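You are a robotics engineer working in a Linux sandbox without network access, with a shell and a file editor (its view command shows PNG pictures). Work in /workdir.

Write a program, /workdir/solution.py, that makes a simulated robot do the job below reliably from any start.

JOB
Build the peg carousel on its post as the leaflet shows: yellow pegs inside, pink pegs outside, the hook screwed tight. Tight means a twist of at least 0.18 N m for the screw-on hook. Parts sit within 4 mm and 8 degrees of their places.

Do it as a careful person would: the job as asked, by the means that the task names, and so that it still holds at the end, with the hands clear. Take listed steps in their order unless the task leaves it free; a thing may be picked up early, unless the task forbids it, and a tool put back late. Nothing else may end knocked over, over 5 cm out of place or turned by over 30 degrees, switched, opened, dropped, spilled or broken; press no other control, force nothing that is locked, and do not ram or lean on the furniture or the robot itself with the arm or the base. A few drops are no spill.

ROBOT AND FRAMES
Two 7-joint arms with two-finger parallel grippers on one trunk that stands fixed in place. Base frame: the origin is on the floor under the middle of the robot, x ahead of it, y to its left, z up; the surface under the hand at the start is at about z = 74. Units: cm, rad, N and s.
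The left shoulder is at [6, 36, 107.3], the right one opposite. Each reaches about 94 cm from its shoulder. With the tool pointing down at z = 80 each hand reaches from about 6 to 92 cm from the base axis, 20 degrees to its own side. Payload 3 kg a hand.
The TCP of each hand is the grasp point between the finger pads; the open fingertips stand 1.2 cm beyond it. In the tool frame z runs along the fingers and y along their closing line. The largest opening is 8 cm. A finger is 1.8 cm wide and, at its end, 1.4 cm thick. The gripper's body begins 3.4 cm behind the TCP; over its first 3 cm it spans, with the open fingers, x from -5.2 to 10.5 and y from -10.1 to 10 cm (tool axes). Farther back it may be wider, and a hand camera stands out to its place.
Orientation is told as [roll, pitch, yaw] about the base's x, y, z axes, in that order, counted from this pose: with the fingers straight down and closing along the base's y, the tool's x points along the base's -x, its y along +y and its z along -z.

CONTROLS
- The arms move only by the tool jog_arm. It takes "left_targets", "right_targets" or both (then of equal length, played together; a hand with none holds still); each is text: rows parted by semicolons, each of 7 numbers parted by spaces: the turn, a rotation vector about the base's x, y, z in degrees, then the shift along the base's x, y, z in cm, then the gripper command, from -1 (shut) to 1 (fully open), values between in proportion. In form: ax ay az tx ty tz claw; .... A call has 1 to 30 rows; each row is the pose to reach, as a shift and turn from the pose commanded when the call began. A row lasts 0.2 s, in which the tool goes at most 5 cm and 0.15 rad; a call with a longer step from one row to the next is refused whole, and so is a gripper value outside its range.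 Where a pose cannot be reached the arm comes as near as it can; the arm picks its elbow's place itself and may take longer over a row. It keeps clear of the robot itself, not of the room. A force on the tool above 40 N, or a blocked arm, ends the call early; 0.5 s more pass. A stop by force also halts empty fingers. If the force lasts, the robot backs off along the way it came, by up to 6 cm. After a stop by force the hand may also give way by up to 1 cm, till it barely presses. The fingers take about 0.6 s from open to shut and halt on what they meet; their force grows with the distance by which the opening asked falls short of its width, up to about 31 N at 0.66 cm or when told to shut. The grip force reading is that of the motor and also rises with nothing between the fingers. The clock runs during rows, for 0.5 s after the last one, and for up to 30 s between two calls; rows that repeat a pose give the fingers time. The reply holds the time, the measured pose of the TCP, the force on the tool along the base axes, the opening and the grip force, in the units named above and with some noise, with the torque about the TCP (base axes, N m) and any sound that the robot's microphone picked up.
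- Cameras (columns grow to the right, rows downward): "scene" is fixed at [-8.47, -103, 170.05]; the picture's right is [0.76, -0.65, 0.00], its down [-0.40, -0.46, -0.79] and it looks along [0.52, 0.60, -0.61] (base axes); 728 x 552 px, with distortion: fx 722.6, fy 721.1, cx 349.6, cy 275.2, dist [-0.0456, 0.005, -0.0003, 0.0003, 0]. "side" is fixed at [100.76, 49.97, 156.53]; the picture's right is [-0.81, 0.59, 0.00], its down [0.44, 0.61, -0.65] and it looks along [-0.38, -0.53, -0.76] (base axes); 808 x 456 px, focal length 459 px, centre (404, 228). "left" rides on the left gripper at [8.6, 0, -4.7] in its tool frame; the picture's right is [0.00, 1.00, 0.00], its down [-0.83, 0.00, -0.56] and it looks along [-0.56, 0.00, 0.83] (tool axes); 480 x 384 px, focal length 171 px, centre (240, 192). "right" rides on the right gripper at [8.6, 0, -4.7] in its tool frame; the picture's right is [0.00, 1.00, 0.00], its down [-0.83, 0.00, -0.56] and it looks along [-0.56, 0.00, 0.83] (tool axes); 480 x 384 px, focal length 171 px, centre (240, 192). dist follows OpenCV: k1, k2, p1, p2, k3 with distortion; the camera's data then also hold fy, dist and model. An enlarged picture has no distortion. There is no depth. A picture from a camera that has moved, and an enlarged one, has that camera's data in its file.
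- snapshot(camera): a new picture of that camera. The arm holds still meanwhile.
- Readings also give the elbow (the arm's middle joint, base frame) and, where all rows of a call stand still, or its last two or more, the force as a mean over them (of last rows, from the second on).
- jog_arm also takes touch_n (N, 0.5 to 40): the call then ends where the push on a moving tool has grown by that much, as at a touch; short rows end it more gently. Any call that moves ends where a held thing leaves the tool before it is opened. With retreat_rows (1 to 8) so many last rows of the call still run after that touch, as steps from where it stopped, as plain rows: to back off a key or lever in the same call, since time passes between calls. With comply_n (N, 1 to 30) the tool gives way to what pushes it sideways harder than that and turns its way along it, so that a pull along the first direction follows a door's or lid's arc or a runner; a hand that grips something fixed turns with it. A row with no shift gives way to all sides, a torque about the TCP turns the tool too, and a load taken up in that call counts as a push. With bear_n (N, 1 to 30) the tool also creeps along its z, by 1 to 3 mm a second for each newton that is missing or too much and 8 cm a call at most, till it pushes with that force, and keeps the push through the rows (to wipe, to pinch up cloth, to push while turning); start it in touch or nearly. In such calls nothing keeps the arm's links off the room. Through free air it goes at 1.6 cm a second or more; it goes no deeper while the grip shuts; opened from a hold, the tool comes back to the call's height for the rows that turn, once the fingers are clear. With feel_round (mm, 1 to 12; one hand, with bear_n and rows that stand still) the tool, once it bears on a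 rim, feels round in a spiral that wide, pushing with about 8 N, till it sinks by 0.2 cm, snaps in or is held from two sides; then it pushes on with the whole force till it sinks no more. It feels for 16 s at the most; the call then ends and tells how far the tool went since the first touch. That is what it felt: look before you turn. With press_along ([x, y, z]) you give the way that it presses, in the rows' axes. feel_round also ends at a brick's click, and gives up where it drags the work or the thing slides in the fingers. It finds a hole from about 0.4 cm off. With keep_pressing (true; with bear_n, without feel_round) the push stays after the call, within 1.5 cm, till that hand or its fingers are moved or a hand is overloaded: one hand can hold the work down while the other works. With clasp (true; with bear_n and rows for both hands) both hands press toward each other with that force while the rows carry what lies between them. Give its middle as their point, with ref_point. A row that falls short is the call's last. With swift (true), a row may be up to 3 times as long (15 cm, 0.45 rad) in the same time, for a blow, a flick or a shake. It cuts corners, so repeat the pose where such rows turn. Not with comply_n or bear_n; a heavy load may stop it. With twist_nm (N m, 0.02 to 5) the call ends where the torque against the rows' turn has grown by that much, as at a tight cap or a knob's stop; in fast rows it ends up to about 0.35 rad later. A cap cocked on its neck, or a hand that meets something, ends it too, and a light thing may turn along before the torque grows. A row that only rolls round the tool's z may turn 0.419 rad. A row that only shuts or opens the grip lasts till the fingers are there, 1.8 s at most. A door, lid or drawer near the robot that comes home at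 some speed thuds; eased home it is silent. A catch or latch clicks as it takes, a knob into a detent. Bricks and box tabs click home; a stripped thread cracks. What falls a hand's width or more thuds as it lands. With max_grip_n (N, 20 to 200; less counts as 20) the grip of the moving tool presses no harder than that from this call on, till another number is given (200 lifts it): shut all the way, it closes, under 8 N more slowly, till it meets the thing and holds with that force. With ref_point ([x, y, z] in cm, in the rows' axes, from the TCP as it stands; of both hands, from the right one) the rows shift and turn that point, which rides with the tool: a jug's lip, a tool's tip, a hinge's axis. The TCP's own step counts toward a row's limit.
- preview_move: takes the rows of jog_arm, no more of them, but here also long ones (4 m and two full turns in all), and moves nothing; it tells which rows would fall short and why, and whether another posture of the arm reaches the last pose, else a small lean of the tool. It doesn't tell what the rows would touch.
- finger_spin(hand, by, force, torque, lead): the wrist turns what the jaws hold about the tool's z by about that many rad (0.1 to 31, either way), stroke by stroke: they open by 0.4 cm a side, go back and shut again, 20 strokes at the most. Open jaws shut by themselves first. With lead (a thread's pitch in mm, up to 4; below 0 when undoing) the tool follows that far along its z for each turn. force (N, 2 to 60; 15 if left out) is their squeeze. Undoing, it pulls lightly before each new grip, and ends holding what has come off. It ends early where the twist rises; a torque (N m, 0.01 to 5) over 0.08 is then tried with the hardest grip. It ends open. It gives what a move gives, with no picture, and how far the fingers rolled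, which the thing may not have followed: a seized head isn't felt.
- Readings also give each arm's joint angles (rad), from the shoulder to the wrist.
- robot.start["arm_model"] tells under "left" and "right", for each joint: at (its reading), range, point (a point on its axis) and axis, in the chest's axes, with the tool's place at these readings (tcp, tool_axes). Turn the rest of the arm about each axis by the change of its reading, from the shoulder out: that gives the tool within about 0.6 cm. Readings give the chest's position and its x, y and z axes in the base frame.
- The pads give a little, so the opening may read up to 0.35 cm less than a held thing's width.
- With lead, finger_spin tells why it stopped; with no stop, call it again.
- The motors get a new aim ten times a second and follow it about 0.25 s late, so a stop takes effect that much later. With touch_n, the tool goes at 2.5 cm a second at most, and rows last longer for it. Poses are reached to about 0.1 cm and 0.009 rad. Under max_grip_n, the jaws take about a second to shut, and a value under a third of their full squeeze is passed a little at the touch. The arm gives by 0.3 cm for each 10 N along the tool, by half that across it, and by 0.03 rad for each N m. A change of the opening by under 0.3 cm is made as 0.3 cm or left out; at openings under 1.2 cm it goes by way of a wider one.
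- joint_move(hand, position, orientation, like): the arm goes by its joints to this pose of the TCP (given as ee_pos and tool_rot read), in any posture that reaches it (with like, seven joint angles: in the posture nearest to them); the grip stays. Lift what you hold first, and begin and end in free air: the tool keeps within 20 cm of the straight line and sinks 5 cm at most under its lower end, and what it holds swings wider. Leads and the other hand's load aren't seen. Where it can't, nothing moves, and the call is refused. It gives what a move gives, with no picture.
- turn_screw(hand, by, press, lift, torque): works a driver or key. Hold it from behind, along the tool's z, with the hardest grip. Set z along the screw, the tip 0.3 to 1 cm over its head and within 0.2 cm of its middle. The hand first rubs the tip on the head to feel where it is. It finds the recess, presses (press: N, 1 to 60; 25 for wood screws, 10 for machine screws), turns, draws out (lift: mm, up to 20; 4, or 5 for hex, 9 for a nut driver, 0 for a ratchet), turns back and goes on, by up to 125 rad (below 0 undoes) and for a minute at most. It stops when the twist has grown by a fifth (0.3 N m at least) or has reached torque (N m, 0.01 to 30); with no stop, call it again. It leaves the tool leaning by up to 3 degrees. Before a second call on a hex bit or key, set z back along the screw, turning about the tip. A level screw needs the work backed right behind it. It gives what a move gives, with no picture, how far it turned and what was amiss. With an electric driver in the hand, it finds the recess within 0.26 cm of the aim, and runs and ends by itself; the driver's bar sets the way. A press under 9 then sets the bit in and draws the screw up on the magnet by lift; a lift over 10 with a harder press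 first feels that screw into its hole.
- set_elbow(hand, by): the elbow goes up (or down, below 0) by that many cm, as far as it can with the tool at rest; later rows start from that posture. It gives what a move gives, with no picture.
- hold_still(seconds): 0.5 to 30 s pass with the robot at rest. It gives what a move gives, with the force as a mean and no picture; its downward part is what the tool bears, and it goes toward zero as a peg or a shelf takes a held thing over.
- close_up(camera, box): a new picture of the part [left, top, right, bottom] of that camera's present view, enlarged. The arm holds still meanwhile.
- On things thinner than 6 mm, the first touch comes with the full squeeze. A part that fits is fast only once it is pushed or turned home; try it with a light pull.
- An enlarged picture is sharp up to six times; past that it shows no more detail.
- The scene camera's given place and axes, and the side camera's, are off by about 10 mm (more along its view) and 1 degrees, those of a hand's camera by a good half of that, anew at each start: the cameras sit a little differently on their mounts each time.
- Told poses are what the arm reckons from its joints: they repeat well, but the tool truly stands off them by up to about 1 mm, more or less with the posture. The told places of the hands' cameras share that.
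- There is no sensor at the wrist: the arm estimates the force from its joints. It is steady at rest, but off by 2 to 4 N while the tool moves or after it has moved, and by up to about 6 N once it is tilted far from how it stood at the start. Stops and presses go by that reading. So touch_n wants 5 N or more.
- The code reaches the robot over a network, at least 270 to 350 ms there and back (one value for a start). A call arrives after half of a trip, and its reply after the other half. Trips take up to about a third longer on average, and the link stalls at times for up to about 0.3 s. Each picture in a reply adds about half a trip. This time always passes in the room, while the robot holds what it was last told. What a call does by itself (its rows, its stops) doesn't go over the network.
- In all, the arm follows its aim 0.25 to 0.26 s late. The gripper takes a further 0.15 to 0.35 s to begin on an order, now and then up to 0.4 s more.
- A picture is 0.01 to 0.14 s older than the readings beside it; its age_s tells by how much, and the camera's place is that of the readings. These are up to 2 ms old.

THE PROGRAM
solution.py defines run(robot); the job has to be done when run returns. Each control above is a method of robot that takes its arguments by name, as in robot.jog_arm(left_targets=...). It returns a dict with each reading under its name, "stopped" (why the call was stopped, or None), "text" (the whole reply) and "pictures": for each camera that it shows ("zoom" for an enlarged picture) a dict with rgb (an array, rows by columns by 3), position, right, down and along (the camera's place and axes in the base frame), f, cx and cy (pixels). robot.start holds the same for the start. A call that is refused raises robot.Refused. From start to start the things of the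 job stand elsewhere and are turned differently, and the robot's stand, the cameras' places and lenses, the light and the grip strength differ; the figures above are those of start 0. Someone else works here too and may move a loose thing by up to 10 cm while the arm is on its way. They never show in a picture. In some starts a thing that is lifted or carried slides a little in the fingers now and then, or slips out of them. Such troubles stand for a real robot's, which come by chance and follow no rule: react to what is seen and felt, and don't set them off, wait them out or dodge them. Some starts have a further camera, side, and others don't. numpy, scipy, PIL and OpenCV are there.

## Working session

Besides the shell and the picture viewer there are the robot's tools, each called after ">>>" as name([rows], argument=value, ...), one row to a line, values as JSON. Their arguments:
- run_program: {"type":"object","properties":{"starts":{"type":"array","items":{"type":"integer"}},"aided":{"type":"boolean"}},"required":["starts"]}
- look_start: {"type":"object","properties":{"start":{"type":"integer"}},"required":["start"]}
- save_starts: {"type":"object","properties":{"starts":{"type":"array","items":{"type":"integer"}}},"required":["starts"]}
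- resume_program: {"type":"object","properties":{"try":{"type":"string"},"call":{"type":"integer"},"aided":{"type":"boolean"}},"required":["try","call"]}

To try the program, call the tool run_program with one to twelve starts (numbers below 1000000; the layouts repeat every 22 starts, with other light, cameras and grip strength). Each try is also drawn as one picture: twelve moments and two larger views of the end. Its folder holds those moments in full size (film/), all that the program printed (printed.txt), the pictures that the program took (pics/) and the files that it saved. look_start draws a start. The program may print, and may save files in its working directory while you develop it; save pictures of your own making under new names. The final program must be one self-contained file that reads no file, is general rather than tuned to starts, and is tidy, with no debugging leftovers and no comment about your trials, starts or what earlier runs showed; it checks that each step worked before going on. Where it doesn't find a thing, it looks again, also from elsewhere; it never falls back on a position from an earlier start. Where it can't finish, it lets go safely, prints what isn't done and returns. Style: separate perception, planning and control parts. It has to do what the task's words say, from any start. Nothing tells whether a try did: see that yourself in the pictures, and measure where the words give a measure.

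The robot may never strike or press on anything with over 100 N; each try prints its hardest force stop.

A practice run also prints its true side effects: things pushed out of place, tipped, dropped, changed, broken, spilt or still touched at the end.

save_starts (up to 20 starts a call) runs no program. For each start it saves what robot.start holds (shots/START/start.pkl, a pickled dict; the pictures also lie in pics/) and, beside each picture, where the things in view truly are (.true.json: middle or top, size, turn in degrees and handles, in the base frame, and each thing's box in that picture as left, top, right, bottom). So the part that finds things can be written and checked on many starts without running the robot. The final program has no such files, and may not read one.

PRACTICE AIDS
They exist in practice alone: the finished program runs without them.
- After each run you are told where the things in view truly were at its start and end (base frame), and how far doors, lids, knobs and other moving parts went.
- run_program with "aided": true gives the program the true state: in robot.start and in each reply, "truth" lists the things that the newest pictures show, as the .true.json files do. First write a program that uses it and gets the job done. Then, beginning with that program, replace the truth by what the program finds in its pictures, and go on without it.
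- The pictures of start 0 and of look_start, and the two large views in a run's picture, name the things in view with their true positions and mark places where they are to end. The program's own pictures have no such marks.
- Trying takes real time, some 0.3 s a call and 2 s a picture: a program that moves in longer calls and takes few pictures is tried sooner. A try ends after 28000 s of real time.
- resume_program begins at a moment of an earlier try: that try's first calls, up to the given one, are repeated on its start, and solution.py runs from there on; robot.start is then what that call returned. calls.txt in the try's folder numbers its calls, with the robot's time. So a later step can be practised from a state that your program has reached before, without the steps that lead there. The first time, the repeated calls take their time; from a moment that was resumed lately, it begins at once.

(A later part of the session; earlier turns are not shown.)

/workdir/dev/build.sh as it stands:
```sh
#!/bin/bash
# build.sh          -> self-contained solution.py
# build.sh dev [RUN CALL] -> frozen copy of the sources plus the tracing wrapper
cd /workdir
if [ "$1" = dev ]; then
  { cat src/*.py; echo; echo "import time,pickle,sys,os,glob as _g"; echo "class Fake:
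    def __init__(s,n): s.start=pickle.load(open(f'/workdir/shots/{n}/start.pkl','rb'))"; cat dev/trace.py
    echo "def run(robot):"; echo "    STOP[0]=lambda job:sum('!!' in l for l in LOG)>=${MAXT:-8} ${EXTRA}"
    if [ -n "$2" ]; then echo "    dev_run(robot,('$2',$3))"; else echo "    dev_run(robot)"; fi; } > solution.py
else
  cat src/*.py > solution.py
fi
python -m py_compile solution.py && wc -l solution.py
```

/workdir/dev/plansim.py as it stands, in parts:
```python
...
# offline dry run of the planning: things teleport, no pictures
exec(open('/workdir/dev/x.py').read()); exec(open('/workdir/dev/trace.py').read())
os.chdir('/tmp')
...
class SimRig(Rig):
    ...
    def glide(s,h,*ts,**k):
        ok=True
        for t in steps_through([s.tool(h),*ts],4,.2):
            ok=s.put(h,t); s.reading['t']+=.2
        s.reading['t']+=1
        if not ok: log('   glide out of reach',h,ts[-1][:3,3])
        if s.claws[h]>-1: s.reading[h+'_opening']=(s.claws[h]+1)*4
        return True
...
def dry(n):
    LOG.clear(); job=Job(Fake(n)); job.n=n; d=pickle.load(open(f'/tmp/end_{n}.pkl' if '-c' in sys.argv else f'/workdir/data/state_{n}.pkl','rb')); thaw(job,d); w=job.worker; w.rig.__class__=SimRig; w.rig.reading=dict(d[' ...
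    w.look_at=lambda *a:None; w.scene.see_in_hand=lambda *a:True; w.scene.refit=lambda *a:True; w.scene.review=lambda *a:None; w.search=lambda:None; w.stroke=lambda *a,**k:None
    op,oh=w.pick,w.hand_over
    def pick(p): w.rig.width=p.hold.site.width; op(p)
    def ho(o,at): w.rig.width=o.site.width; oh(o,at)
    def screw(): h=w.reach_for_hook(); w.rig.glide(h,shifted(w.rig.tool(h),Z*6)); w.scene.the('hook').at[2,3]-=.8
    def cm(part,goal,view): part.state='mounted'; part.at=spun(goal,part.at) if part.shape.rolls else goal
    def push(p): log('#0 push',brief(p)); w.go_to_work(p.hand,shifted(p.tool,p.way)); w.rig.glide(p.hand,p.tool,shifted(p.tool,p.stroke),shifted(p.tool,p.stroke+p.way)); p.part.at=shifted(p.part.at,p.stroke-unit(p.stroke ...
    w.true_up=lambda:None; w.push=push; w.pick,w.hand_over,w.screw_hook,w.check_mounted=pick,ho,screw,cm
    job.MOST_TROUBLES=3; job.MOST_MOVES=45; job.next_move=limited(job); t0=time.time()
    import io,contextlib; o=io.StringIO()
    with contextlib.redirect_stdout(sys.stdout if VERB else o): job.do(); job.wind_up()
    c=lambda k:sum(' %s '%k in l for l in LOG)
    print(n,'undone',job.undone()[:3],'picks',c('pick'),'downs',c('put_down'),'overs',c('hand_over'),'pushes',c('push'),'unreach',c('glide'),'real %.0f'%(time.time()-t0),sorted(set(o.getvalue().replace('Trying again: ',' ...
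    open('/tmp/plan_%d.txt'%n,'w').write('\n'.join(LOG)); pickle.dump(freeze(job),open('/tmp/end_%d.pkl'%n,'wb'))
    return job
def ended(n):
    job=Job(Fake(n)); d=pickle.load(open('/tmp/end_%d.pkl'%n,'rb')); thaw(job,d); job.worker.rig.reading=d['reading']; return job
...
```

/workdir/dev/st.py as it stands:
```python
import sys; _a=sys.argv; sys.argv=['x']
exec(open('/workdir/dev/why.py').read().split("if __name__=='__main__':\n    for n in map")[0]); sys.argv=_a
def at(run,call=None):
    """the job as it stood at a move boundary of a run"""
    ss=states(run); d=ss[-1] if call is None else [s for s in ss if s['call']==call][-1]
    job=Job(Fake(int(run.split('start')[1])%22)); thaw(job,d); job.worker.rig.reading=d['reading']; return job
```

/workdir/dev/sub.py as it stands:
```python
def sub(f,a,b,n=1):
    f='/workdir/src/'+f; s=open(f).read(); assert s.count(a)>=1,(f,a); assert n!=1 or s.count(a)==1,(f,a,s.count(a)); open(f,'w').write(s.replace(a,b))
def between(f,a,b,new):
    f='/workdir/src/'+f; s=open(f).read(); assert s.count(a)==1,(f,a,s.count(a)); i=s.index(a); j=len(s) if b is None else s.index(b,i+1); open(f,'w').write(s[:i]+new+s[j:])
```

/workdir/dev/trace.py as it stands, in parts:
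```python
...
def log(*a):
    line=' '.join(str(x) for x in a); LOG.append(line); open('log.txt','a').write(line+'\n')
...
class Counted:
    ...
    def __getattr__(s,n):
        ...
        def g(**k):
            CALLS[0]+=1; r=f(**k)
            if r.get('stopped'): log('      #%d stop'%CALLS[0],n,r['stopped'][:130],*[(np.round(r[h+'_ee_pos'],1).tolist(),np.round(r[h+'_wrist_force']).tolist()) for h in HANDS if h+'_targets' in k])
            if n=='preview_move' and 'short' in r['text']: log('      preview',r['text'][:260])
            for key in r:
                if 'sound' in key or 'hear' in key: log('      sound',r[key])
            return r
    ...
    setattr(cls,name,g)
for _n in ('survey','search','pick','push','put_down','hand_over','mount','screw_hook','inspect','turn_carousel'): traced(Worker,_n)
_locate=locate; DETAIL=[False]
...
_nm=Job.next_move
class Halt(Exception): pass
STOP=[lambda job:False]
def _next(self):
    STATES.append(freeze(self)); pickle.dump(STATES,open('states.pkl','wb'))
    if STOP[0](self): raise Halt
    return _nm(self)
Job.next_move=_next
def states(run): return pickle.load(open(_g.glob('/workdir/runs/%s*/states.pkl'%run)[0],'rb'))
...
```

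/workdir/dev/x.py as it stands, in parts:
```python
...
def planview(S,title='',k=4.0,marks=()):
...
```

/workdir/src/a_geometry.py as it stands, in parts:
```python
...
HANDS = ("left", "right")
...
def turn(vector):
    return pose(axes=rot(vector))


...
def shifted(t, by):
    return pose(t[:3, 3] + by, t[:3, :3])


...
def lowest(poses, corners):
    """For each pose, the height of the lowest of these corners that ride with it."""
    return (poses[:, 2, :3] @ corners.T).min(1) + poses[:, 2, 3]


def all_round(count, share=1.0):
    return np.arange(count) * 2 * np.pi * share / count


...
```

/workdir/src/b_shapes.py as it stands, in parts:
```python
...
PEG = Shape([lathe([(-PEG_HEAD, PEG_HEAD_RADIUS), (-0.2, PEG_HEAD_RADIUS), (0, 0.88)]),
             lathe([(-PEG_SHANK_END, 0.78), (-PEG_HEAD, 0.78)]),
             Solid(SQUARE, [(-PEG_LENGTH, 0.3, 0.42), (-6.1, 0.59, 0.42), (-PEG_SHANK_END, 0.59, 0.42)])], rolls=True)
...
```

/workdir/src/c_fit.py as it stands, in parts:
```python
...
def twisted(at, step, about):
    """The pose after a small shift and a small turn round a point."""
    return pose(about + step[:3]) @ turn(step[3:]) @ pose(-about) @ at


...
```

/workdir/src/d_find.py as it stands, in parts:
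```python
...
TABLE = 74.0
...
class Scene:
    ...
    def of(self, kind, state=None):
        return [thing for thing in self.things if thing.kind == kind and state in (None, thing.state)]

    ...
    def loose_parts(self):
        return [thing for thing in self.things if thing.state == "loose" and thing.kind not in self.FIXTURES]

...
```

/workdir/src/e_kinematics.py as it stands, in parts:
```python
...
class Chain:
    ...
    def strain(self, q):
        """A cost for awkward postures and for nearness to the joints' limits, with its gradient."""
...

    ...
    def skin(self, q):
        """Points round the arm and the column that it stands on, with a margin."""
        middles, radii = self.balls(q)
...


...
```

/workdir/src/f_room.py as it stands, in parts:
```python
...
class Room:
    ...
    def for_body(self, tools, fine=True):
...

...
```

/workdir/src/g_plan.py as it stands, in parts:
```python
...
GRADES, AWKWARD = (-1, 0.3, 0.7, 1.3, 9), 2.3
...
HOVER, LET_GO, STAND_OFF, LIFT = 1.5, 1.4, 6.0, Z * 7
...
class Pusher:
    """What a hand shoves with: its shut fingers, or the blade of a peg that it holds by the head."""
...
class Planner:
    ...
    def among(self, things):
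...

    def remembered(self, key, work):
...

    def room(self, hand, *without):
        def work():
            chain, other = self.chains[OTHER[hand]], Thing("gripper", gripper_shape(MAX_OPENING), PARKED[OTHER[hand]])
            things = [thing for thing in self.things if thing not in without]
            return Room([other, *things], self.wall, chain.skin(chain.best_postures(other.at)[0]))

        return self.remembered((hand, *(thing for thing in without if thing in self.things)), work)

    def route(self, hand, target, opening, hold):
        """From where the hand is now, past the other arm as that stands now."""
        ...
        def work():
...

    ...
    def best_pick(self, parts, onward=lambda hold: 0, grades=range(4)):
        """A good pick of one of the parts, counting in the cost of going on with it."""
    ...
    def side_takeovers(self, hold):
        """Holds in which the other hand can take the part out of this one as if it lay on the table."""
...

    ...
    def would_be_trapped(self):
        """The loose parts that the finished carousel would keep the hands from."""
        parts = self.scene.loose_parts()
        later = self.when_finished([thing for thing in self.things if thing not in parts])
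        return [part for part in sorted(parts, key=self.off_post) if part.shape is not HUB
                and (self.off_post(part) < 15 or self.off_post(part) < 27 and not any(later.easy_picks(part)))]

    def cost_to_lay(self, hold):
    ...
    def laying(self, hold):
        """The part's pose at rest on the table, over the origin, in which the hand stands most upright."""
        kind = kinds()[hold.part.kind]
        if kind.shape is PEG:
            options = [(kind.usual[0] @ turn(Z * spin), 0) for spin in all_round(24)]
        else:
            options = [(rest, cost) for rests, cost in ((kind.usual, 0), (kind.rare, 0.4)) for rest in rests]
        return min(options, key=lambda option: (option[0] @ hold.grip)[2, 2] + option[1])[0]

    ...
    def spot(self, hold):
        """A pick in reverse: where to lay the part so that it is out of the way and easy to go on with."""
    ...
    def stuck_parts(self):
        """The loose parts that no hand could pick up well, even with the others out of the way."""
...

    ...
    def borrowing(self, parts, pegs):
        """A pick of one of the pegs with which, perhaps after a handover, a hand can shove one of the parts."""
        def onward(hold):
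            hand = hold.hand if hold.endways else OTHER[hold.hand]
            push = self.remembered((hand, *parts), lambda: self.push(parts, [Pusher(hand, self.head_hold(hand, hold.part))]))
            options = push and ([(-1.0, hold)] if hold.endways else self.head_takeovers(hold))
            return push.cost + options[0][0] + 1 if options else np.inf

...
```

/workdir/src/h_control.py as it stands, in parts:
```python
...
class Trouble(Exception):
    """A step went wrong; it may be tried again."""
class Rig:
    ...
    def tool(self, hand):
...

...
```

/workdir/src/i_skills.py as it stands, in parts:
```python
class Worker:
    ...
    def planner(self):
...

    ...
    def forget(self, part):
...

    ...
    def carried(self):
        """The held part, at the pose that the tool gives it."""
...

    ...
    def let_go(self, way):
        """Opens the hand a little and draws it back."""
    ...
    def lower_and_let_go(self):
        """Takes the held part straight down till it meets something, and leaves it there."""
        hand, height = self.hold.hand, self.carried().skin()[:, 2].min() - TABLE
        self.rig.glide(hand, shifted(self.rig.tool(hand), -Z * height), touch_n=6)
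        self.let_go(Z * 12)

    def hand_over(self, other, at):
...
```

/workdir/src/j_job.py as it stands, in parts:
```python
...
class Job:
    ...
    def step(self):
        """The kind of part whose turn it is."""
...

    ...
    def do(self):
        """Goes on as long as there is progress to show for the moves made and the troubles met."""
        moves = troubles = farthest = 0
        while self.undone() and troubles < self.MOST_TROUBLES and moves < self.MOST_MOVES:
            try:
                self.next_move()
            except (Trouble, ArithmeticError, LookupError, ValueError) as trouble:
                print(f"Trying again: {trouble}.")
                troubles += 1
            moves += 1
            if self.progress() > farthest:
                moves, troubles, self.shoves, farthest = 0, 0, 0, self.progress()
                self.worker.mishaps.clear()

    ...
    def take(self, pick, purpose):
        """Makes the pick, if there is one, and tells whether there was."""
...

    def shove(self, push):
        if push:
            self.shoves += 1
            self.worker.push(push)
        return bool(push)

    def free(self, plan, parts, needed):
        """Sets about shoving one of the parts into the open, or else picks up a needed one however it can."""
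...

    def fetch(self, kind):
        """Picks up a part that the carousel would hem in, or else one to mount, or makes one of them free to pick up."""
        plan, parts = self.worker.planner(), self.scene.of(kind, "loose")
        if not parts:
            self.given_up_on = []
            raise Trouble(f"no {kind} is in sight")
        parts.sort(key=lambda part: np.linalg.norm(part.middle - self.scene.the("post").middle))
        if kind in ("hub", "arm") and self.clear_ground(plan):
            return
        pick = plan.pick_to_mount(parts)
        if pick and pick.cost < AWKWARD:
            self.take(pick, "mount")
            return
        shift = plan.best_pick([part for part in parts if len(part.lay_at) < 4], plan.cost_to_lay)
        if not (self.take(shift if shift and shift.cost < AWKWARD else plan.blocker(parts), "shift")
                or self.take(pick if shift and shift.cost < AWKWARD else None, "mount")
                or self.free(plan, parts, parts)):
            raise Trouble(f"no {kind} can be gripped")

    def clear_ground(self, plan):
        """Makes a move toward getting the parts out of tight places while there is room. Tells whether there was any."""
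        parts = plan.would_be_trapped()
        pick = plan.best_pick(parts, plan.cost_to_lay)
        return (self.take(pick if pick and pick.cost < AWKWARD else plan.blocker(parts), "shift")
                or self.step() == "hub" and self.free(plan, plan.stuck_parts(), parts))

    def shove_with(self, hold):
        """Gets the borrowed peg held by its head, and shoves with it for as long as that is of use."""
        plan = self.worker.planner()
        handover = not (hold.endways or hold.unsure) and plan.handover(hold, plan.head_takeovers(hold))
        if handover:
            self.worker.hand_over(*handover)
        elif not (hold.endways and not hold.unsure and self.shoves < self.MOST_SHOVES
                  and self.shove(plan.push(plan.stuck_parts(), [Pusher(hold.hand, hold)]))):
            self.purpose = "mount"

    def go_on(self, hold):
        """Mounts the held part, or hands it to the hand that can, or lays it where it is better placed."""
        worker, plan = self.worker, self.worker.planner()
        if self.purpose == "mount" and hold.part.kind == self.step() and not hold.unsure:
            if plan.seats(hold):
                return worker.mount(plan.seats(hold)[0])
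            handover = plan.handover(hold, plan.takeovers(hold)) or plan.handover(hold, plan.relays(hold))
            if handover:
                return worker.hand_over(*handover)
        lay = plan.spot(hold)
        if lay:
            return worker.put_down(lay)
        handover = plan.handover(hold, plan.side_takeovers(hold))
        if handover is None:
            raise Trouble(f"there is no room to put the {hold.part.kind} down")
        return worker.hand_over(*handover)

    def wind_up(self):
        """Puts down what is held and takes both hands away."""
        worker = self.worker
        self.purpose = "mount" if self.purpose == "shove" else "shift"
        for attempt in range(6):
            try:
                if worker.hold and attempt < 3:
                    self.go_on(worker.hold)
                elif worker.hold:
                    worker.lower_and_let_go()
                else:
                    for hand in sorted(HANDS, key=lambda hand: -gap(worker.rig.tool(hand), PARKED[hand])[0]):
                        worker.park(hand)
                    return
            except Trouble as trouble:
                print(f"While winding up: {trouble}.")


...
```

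```bash
cd /workdir; cat > /tmp/e.py <<'EOF'
exec(open('/workdir/dev/sub.py').read())
between('j_job.py','    def shove(self, push):','    def fetch(self, kind):','''    def borrow(self, plan):
        """Picks up a peg to shove with, if there are stuck parts that it would help with, and tells whether so."""
        pegs = [part for part in self.scene.loose_parts() + self.scene.of(self.step(), "mounted") if part.shape is PEG]
        pick = self.shoves < self.MOST_SHOVES and plan.stuck_parts() and plan.borrowing(plan.stuck_parts(), pegs)
        self.shoves += 2 * bool(pick)
        return self.take(pick, "shove")

    def shove(self, plan, parts, pushers):
        """Shoves one of the parts toward the open, if that can be done, and tells whether so."""
        push = self.shoves < self.MOST_SHOVES and plan.push(parts, pushers)
        if push:
            self.shoves += 1
            self.worker.push(push)
        return bool(push)

''')
sub('j_job.py','''                or self.take(pick if shift and shift.cost < AWKWARD else None, "mount")
                or self.free(plan, parts, parts)):''','''                or self.borrow(plan) or self.take(pick, "mount") or self.take(shift, "shift")
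                or self.shove(plan, parts, [Pusher(hand) for hand in HANDS])):''')
sub('j_job.py','''        parts = plan.would_be_trapped()
''','''        parts, first = [part for part in plan.would_be_trapped() if len(part.lay_at) < 4], self.step() == "hub"
''')
sub('j_job.py','''                or self.step() == "hub" and self.free(plan, plan.stuck_parts(), parts))''','''                or first and self.borrow(plan) or self.take(pick, "shift")
                or first and self.shove(plan, plan.stuck_parts(), [Pusher(hand) for hand in HANDS]))''')
sub('j_job.py','''        elif not (hold.endways and not hold.unsure and self.shoves < self.MOST_SHOVES
                  and self.shove(plan.push(plan.stuck_parts(), [Pusher(hold.hand, hold)]))):''','''        elif hold.unsure or not hold.endways or not self.shove(plan, plan.stuck_parts(), [Pusher(hold.hand, hold)]):''')
sub('g_plan.py','''        parts = self.scene.loose_parts()
        bare = self.among([thing for thing in self.things if thing not in parts])
        picks = {part: bare.best_pick([part]) for part in parts}
        return [part for part, pick in picks.items() if pick is None or pick.cost > AWKWARD]
''','''        def work():
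            bare = self.among([thing for thing in self.things if thing not in parts])
            picks = {part: bare.best_pick([part]) for part in parts}
            return [part for part, pick in picks.items() if pick is None or pick.cost > AWKWARD]

        parts = self.scene.loose_parts()
        return self.remembered("stuck", work)
''')
EOF
python /tmp/e.py
python - <<'EOF'
import re
s=open('/workdir/dev/trace.py').read()
s=s.replace("'inspect','turn_carousel'):","'inspect','turn_carousel','press_home'):")
s=s.replace("            if n=='preview_move'","            if n=='set_elbow': log('      elbow',k['hand'],round(k['by'],1),np.round(r[k['hand']+'_elbow']).tolist(),np.round(r[k['hand']+'_joint angles'],1).tolist())\n            if n=='preview_move'")
s=s.replace("    return _nm(self)\n","    try: return _nm(self)\n    except (Trouble,Halt): raise\n    except Exception: log('   !! BUG',traceback.format_exc()[-700:]); raise\n")
open('/workdir/dev/trace.py','w').write(s)
EOF
(timeout 560 python dev/plansim.py 4 > /tmp/p1.txt 2>&1 &) ; timeout 560 python dev/plansim.py 1; cat /tmp/p1.txt; head -40 /tmp/plan_4.txt | cut -c1-150
```

```text
1 undone [] picks 37 downs 17 overs 16 pushes 1 unreach 0 real 200 []
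Traceback (most recent call last):
  File "/workdir/dev/plansim.py", line 58, in <module>
    for n in [int(a) for a in sys.argv[1:] if a.isdigit()]: job=dry(n)
                                                                ~~~^^^
  File "/workdir/dev/plansim.py", line 50, in dry
    with contextlib.redirect_stdout(sys.stdout if VERB else o): job.do(); job.wind_up()
                                                                ~~~~~~^^
  File "/workdir/src/j_job.py", line 38, in do
    self.next_move()
    ~~~~~~~~~~~~~~^^
  File "/workdir/dev/plansim.py", line 36, in g
    f()
    ~^^
  File "/workdir/src/j_job.py", line 66, in next_move
    self.fetch(self.step())
    ~~~~~~~~~~^^^^^^^^^^^^^
  File "/workdir/src/j_job.py", line 100, in fetch
    if kind in ("hub", "arm") and self.clear_ground(plan):
                                  ~~~~~~~~~~~~~~~~~^^^^^^
  File "/workdir/src/j_job.py", line 117, in clear_ground
    or first and self.borrow(plan) or self.take(pick, "shift")
                 ~~~~~~~~~~~^^^^^^
  File "/workdir/src/j_job.py", line 81, in borrow
    pick = self.shoves < self.MOST_SHOVES and plan.stuck_parts() and plan.borrowing(plan.stuck_parts(), pegs)
                                                                     ~~~~~~~~~~~~~~^^^^^^^^^^^^^^^^^^^^^^^^^^
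  File "/workdir/src/g_plan.py", line 728, in borrowing
    return self.best_pick([peg for peg in pegs if peg not in parts], onward, (0, 1))
           ~~~~~~~~~~~~~~^^^^^^^^^^^^^^^^^^^^^^^^^^^^^^^^^^^^^^^^^^^^^^^^^^^^^^^^^^^
  File "/workdir/src/g_plan.py", line 365, in best_pick
    cost = pick.cost + onward(pick.hold) if pick.cost < least_cost else np.inf
                       ~~~~~~^^^^^^^^^^^
  File "/workdir/src/g_plan.py", line 726, in onward
    return push.cost + options[0][0] + 1 if options else np.inf
           ^^^^^^^^^
AttributeError: 'Room' object has no attribute 'cost'
#0 t72 r2 pick right pink peg site(0, 0, -2.75) [ 74.05 -17.18  75.46] tilt0 open3.4 cost0.02
#0 t80 r2 put_down right pink peg site(0, 0, -2.75) [45.12 -1.93 75.58] tilt4 open3.0 cost0.20
#0 t89 r3 pick right arm site(4, 0, 0.6) [ 53.15 -33.57  75.35] tilt0 open4.5 cost0.04
#0 t97 r4 put_down right arm site(4, 0, 0.6) [ 58.96 -52.01  75.47] tilt1 open4.1 cost0.17
#0 t104 r5 pick left yellow peg site(0, 0, -2.75) [69.74 -8.35 75.49] tilt0 open3.4 cost0.34
#0 t118 r5 put_down left yellow peg site(0, 0, -2.75) [62.7  28.12 75.61] tilt5 open3.0 cost0.07
#0 t127 r6 pick right arm site(4, 0, 0.6) [56.37 -7.71 75.35] tilt0 open4.5 cost0.06
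#0 t141 r7 put_down right arm site(4, 0, 0.6) [ 53.97 -67.    75.5 ] tilt0 open4.1 cost0.05
#0 t151 r8 pick left yellow peg site(0, 0, -2.75) [ 50.15 -14.85  75.41] tilt0 open3.4 cost0.06
#0 t164 r9 put_down left yellow peg site(0, 0, -2.75) [52.64 28.09 75.57] tilt2 open3.0 cost0.03
#0 t173 r10 pick right pink peg site(0, 0, -2.75) [ 78.68 -22.27  75.5 ] tilt0 open3.4 cost0.02
#0 t186 r10 put_down right pink peg site(0, 0, -2.75) [44.8  25.04 75.57] tilt3 open3.0 cost0.10
#0 t196 r12 pick left yellow peg site(0, 0, -4.3) [54.86  2.17 75.52] tilt15 open2.9 cost0.78
#0 t212 r13 put_down left yellow peg site(0, 0, -4.3) [55.14 35.78 75.76] tilt16 open2.5 cost0.19
#0 t221 r14 pick left pink peg site(0, 0, -0.6) [51.32 -1.34 75.88] tilt15 open4.0 cost0.45
#0 t229 r14 put_down left pink peg site(0, 0, -0.6) [65.83 37.44 75.99] tilt15 open3.6 cost0.02
```

```bash
cd /workdir; cat > /tmp/e.py <<'EOF'
exec(open('/workdir/dev/sub.py').read())
sub('g_plan.py','self.remembered((hand, *parts), lambda','self.remembered(("shove", hand), lambda')
sub('j_job.py','except (Trouble, ArithmeticError, LookupError, ValueError) as trouble:','except Exception as trouble:')
sub('j_job.py','except Trouble as trouble:','except Exception as trouble:')
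EOF
python /tmp/e.py; sed -i 's/class Halt(Exception)/class Halt(BaseException)/' dev/trace.py
(timeout 570 python dev/plansim.py 4 8 > /tmp/p1.txt 2>&1 &) ; timeout 570 python dev/plansim.py 12 18; cat /tmp/p1.txt; grep -n -B2 -A2 push /tmp/plan_4.txt | cut -c1-150
```

```text
12 undone [] picks 32 downs 12 overs 16 pushes 2 unreach 0 real 220 []
18 undone ['1 x hub to mount', '6 x arm to mount', '1 x hook to mount'] picks 11 downs 10 overs 2 pushes 1 unreach 0 real 40 ['While winding up: there is no room to put the yellow peg down.', 'there is no room to put the yellow peg down.']
4 undone [] picks 32 downs 12 overs 16 pushes 1 unreach 0 real 226 []
17-#0 t238 r25 pick left pink peg site(0, 0, -2.75) [63.69 37.5  75.74] tilt15 open3.4 cost0.19
18-#0 t244 r26 hand_over to right [0.   0.   0.05] [65.4   5.77 92.4 ]
19:#0 push right pink peg [79.74  0.49 74.82] from [79.78  3.07 80.77] by [-3.34 -8.07  0.  ] tilt23 cost1.91
20-#0 t269 r32 hand_over to left [-0.   -0.76 -3.01] [65.48  5.63 92.48]
21-#0 t283 r33 put_down left pink peg site(0, 0, -3.1) [70.85 40.   75.69] tilt15 open3.0 cost0.05
```

```bash
cd /workdir; pgrep -af plansim; cat /tmp/p1.txt; tail -8 /tmp/plan_18.txt | cut -c1-160; tail -5 /tmp/plan_8.txt | cut -c1-160; sed -n 72,135p src/j_job.py
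```

```text
4 undone [] picks 32 downs 12 overs 16 pushes 1 unreach 0 real 226 []
8 undone [] picks 37 downs 17 overs 18 pushes 3 unreach 0 real 257 []
#0 t227 r232 pick left pink peg site(0, 0, -4.3) [66.6   4.03 75.62] tilt30 open2.9 cost1.16
#0 t236 r233 put_down left pink peg site(0, 0, -4.3) [53.91 35.65 75.86] tilt31 open2.5 cost0.60
#0 t244 r242 pick right yellow peg site(0, 0, -4.3) [41.76 -4.71 75.38] tilt0 open2.9 cost0.48
#0 t257 r243 hand_over to left [0.   0.   0.05] [60.75 12.7  88.24]
#0 push left yellow peg [79.79 14.64 75.53] from [79.35 18.76 81.15] by [ -0.   -14.58   0.  ] tilt6 cost2.79
#0 t286 r251 hand_over to right [ 0.76 -0.   -3.01] [60.64 12.34 87.63]
#0 t301 r252 put_down right yellow peg site(0, 0, -3.1) [ 46.15 -23.5   75.69] tilt15 open3.0 cost0.33
#0 t314 r253 pick right yellow peg site(0, 0, -2.75) [79.44  0.51 76.56] tilt15 open3.4 cost0.23
#0 t1172 r475 pick left pink peg site(0, 0, -3.45) [72.32 26.79 75.52] tilt15 open8.0 cost1.10
#0 t1181 r478 put_down left pink peg site(0, 0, -3.45) [67.38 32.69 75.62] tilt2 open8.0 cost0.02
#0 t1190 r480 pick left pink peg site(0, 0, -2.75) [68.1  32.85 75.57] tilt0 open3.4 cost0.34
#0 t1198 r482 hand_over to right [0.   0.   0.22] [66.89  6.02 92.79]
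#0 t1214 r482 mount on arm [80.31 -7.95 88.23] tilt15 cost0.34
        """Makes the pick, if there is one, and tells whether there was."""
        if pick:
            self.purpose = purpose
            self.worker.pick(pick)
        return bool(pick)

    def borrow(self, plan):
        """Picks up a peg to shove with, if there are stuck parts that it would help with, and tells whether so."""
        pegs = [part for part in self.scene.loose_parts() + self.scene.of(self.step(), "mounted") if part.shape is PEG]
        pick = self.shoves < self.MOST_SHOVES and plan.stuck_parts() and plan.borrowing(plan.stuck_parts(), pegs)
        self.shoves += 2 * bool(pick)
        return self.take(pick, "shove")

    def shove(self, plan, parts, pushers):
        """Shoves one of the parts toward the open, if that can be done, and tells whether so."""
        push = self.shoves < self.MOST_SHOVES and plan.push(parts, pushers)
        if push:
            self.shoves += 1
            self.worker.push(push)
        return bool(push)

    def fetch(self, kind):
        """Picks up a part that the carousel would hem in, or else one to mount, or makes one of them free to pick up."""
        plan, parts = self.worker.planner(), self.scene.of(kind, "loose")
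        if not parts:
            self.given_up_on = []
            raise Trouble(f"no {kind} is in sight")
        parts.sort(key=lambda part: np.linalg.norm(part.middle - self.scene.the("post").middle))
        if kind in ("hub", "arm") and self.clear_ground(plan):
            return
        pick = plan.pick_to_mount(parts)
        if pick and pick.cost < AWKWARD:
            self.take(pick, "mount")
            return
        shift = plan.best_pick([part for part in parts if len(part.lay_at) < 4], plan.cost_to_lay)
        if not (self.take(shift if shift and shift.cost < AWKWARD else plan.blocker(parts), "shift")
                or self.borrow(plan) or self.take(pick, "mount") or self.take(shift, "shift")
                or self.shove(plan, parts, [Pusher(hand) for hand in HANDS])):
            raise Trouble(f"no {kind} can be gripped")

    def clear_ground(self, plan):
        """Makes a move toward getting the parts out of tight places while there is room. Tells whether there was any."""
        parts, first = [part for part in plan.would_be_trapped() if len(part.lay_at) < 4], self.step() == "hub"
        pick = plan.best_pick(parts, plan.cost_to_lay)
        return (self.take(pick if pick and pick.cost < AWKWARD else plan.blocker(parts), "shift")
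                or first and self.borrow(plan) or self.take(pick, "shift")
                or first and self.shove(plan, plan.stuck_parts(), [Pusher(hand) for hand in HANDS]))

    def shove_with(self, hold):
        """Gets the borrowed peg held by its head, and shoves with it for as long as that is of use."""
        plan = self.worker.planner()
        handover = not (hold.endways or hold.unsure) and plan.handover(hold, plan.head_takeovers(hold))
        if handover:
            self.worker.hand_over(*handover)
        elif hold.unsure or not hold.endways or not self.shove(plan, plan.stuck_parts(), [Pusher(hold.hand, hold)]):
            self.purpose = "mount"

    def go_on(self, hold):
        """Mounts the held part, or hands it to the hand that can, or lays it where it is better placed."""
        worker, plan = self.worker, self.worker.planner()
        if self.purpose == "mount" and hold.part.kind == self.step() and not hold.unsure:
            if plan.seats(hold):
                return worker.mount(plan.seats(hold)[0])
            handover = plan.handover(hold, plan.takeovers(hold)) or plan.handover(hold, plan.relays(hold))
```

```bash
cd /workdir; cat > /tmp/a.py <<'EOF'
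exec(open('/workdir/dev/st.py').read())
j=ended(18); w=j.worker; h=w.hold; P=w.planner(); print(h.hand,h.grip, w.rig.tool(h.hand))
at_=P.laying(h); print((at_@h.grip))
print(P.spot(h), len(P.side_takeovers(h)))
ats=[shifted(turn(Z*y)@at_,np.array([50,-30,0])) for y in all_round(12)]
tools=np.array(ats)@h.grip; print(P.room('right').for_body(tools), P.strain('right',tools,LIFT,P.room('right')))
cv2.imwrite('/workdir/pics/m.png',planview(j.scene))
EOF
python /tmp/a.py
```

```text
Traceback (most recent call last):
  File "/tmp/a.py", line 2, in <module>
    j=ended(18); w=j.worker; h=w.hold; P=w.planner(); print(h.hand,h.grip, w.rig.tool(h.hand))
                                                            ^^^^^^
AttributeError: 'NoneType' object has no attribute 'hand'
```

```bash
cd /workdir; python - <<'EOF'
s=open('/workdir/dev/plansim.py').read()
s=s.replace("job.MOST_TROUBLES=3; job.MOST_MOVES=45;","job.MOST_TROUBLES=3; job.MOST_MOVES=60\n    if '-t' in sys.argv: job.MOST_TROUBLES=1; job.wind_up=lambda:None\n   ")
open('/workdir/dev/plansim.py','w').write(s)
EOF
python dev/plansim.py 18 -t; python /tmp/a.py
```

```text
18 undone ['1 x hub to mount', '6 x arm to mount', '1 x hook to mount'] picks 11 downs 10 overs 2 pushes 1 unreach 0 real 33 ['there is no room to put the yellow peg down.']
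right [[ 0.1   0.99  0.13 -0.12]
 [ 0.59 -0.16  0.79 -0.7 ]
 [ 0.8   0.   -0.6  -2.46]
 [ 0.    0.    0.    1.  ]] [[-0.52 -0.84  0.14 79.44]
 [-0.81  0.54  0.22  0.51]
 [-0.26  0.   -0.97 83.56]
 [ 0.    0.    0.    1.  ]]
[[ 0.87  0.01 -0.5   0.89]
 [ 0.06 -1.    0.08 -0.07]
 [-0.5  -0.1  -0.86 75.66]
 [ 0.    0.    0.    1.  ]]
None 0
[ 0.14  0.14  0.14  0.14  0.14  0.14  0.14  0.14  0.14  0.09 -0.59 -0.45] [0.12 0.35  inf 1.36 0.62 0.59 1.55 1.09 0.57 0.3  0.16 0.12]
```

```bash
cd /workdir; cat > /tmp/e.py <<'EOF'
exec(open('/workdir/dev/sub.py').read())
sub('g_plan.py','''            options = [(kind.usual[0] @ turn(Z * spin), 0) for spin in all_round(24)]
''','''            slants = [(twisted(kind.usual[0], np.r_[0, 0, 0, Y * tilt], Z * TABLE), cost)
                      for tilt, cost in ((0, 0), (0.25, 0.06), (-0.25, 0.06), (0.5, 0.17), (-0.5, 0.17))]
            options = [(shifted(at, Z * (TABLE - lowest(at[None], PEG.corners)[0])) @ turn(Z * spin), cost)
                       for at, cost in slants for spin in all_round(24)]
''')
sub('g_plan.py','''"""The part's pose at rest on the table, over the origin,''','''"""A pose to let go of the part in, on the table at the origin,''')
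sub('j_job.py','''        if handover is None:
            raise Trouble(f"there is no room to put the {hold.part.kind} down")
        return worker.hand_over(*handover)
''','''        if handover:
            return worker.hand_over(*handover)
        worker.lower_and_let_go()
        raise Trouble(f"there was no better place to put the {hold.part.kind} down")
''')
sub('i_skills.py','''        hand, height = self.hold.hand, self.carried().skin()[:, 2].min() - TABLE
        self.rig.glide(hand, shifted(self.rig.tool(hand), -Z * height), touch_n=6)
        self.let_go(Z * 12)
''','''        hand, part = self.hold.hand, self.carried()
        self.rig.glide(hand, shifted(self.rig.tool(hand), Z * (TABLE - part.skin()[:, 2].min())), touch_n=6)
        self.mishaps.append((hand, self.rig.tool(hand)))
        self.let_go(Z * 12)
        self.forget(part)
''')
EOF
python /tmp/e.py; dev/build.sh dev; timeout 400 python dev/plansim.py 18
```

```text
3103 solution.py
18 undone [] picks 33 downs 13 overs 15 pushes 1 unreach 0 real 187 []
```

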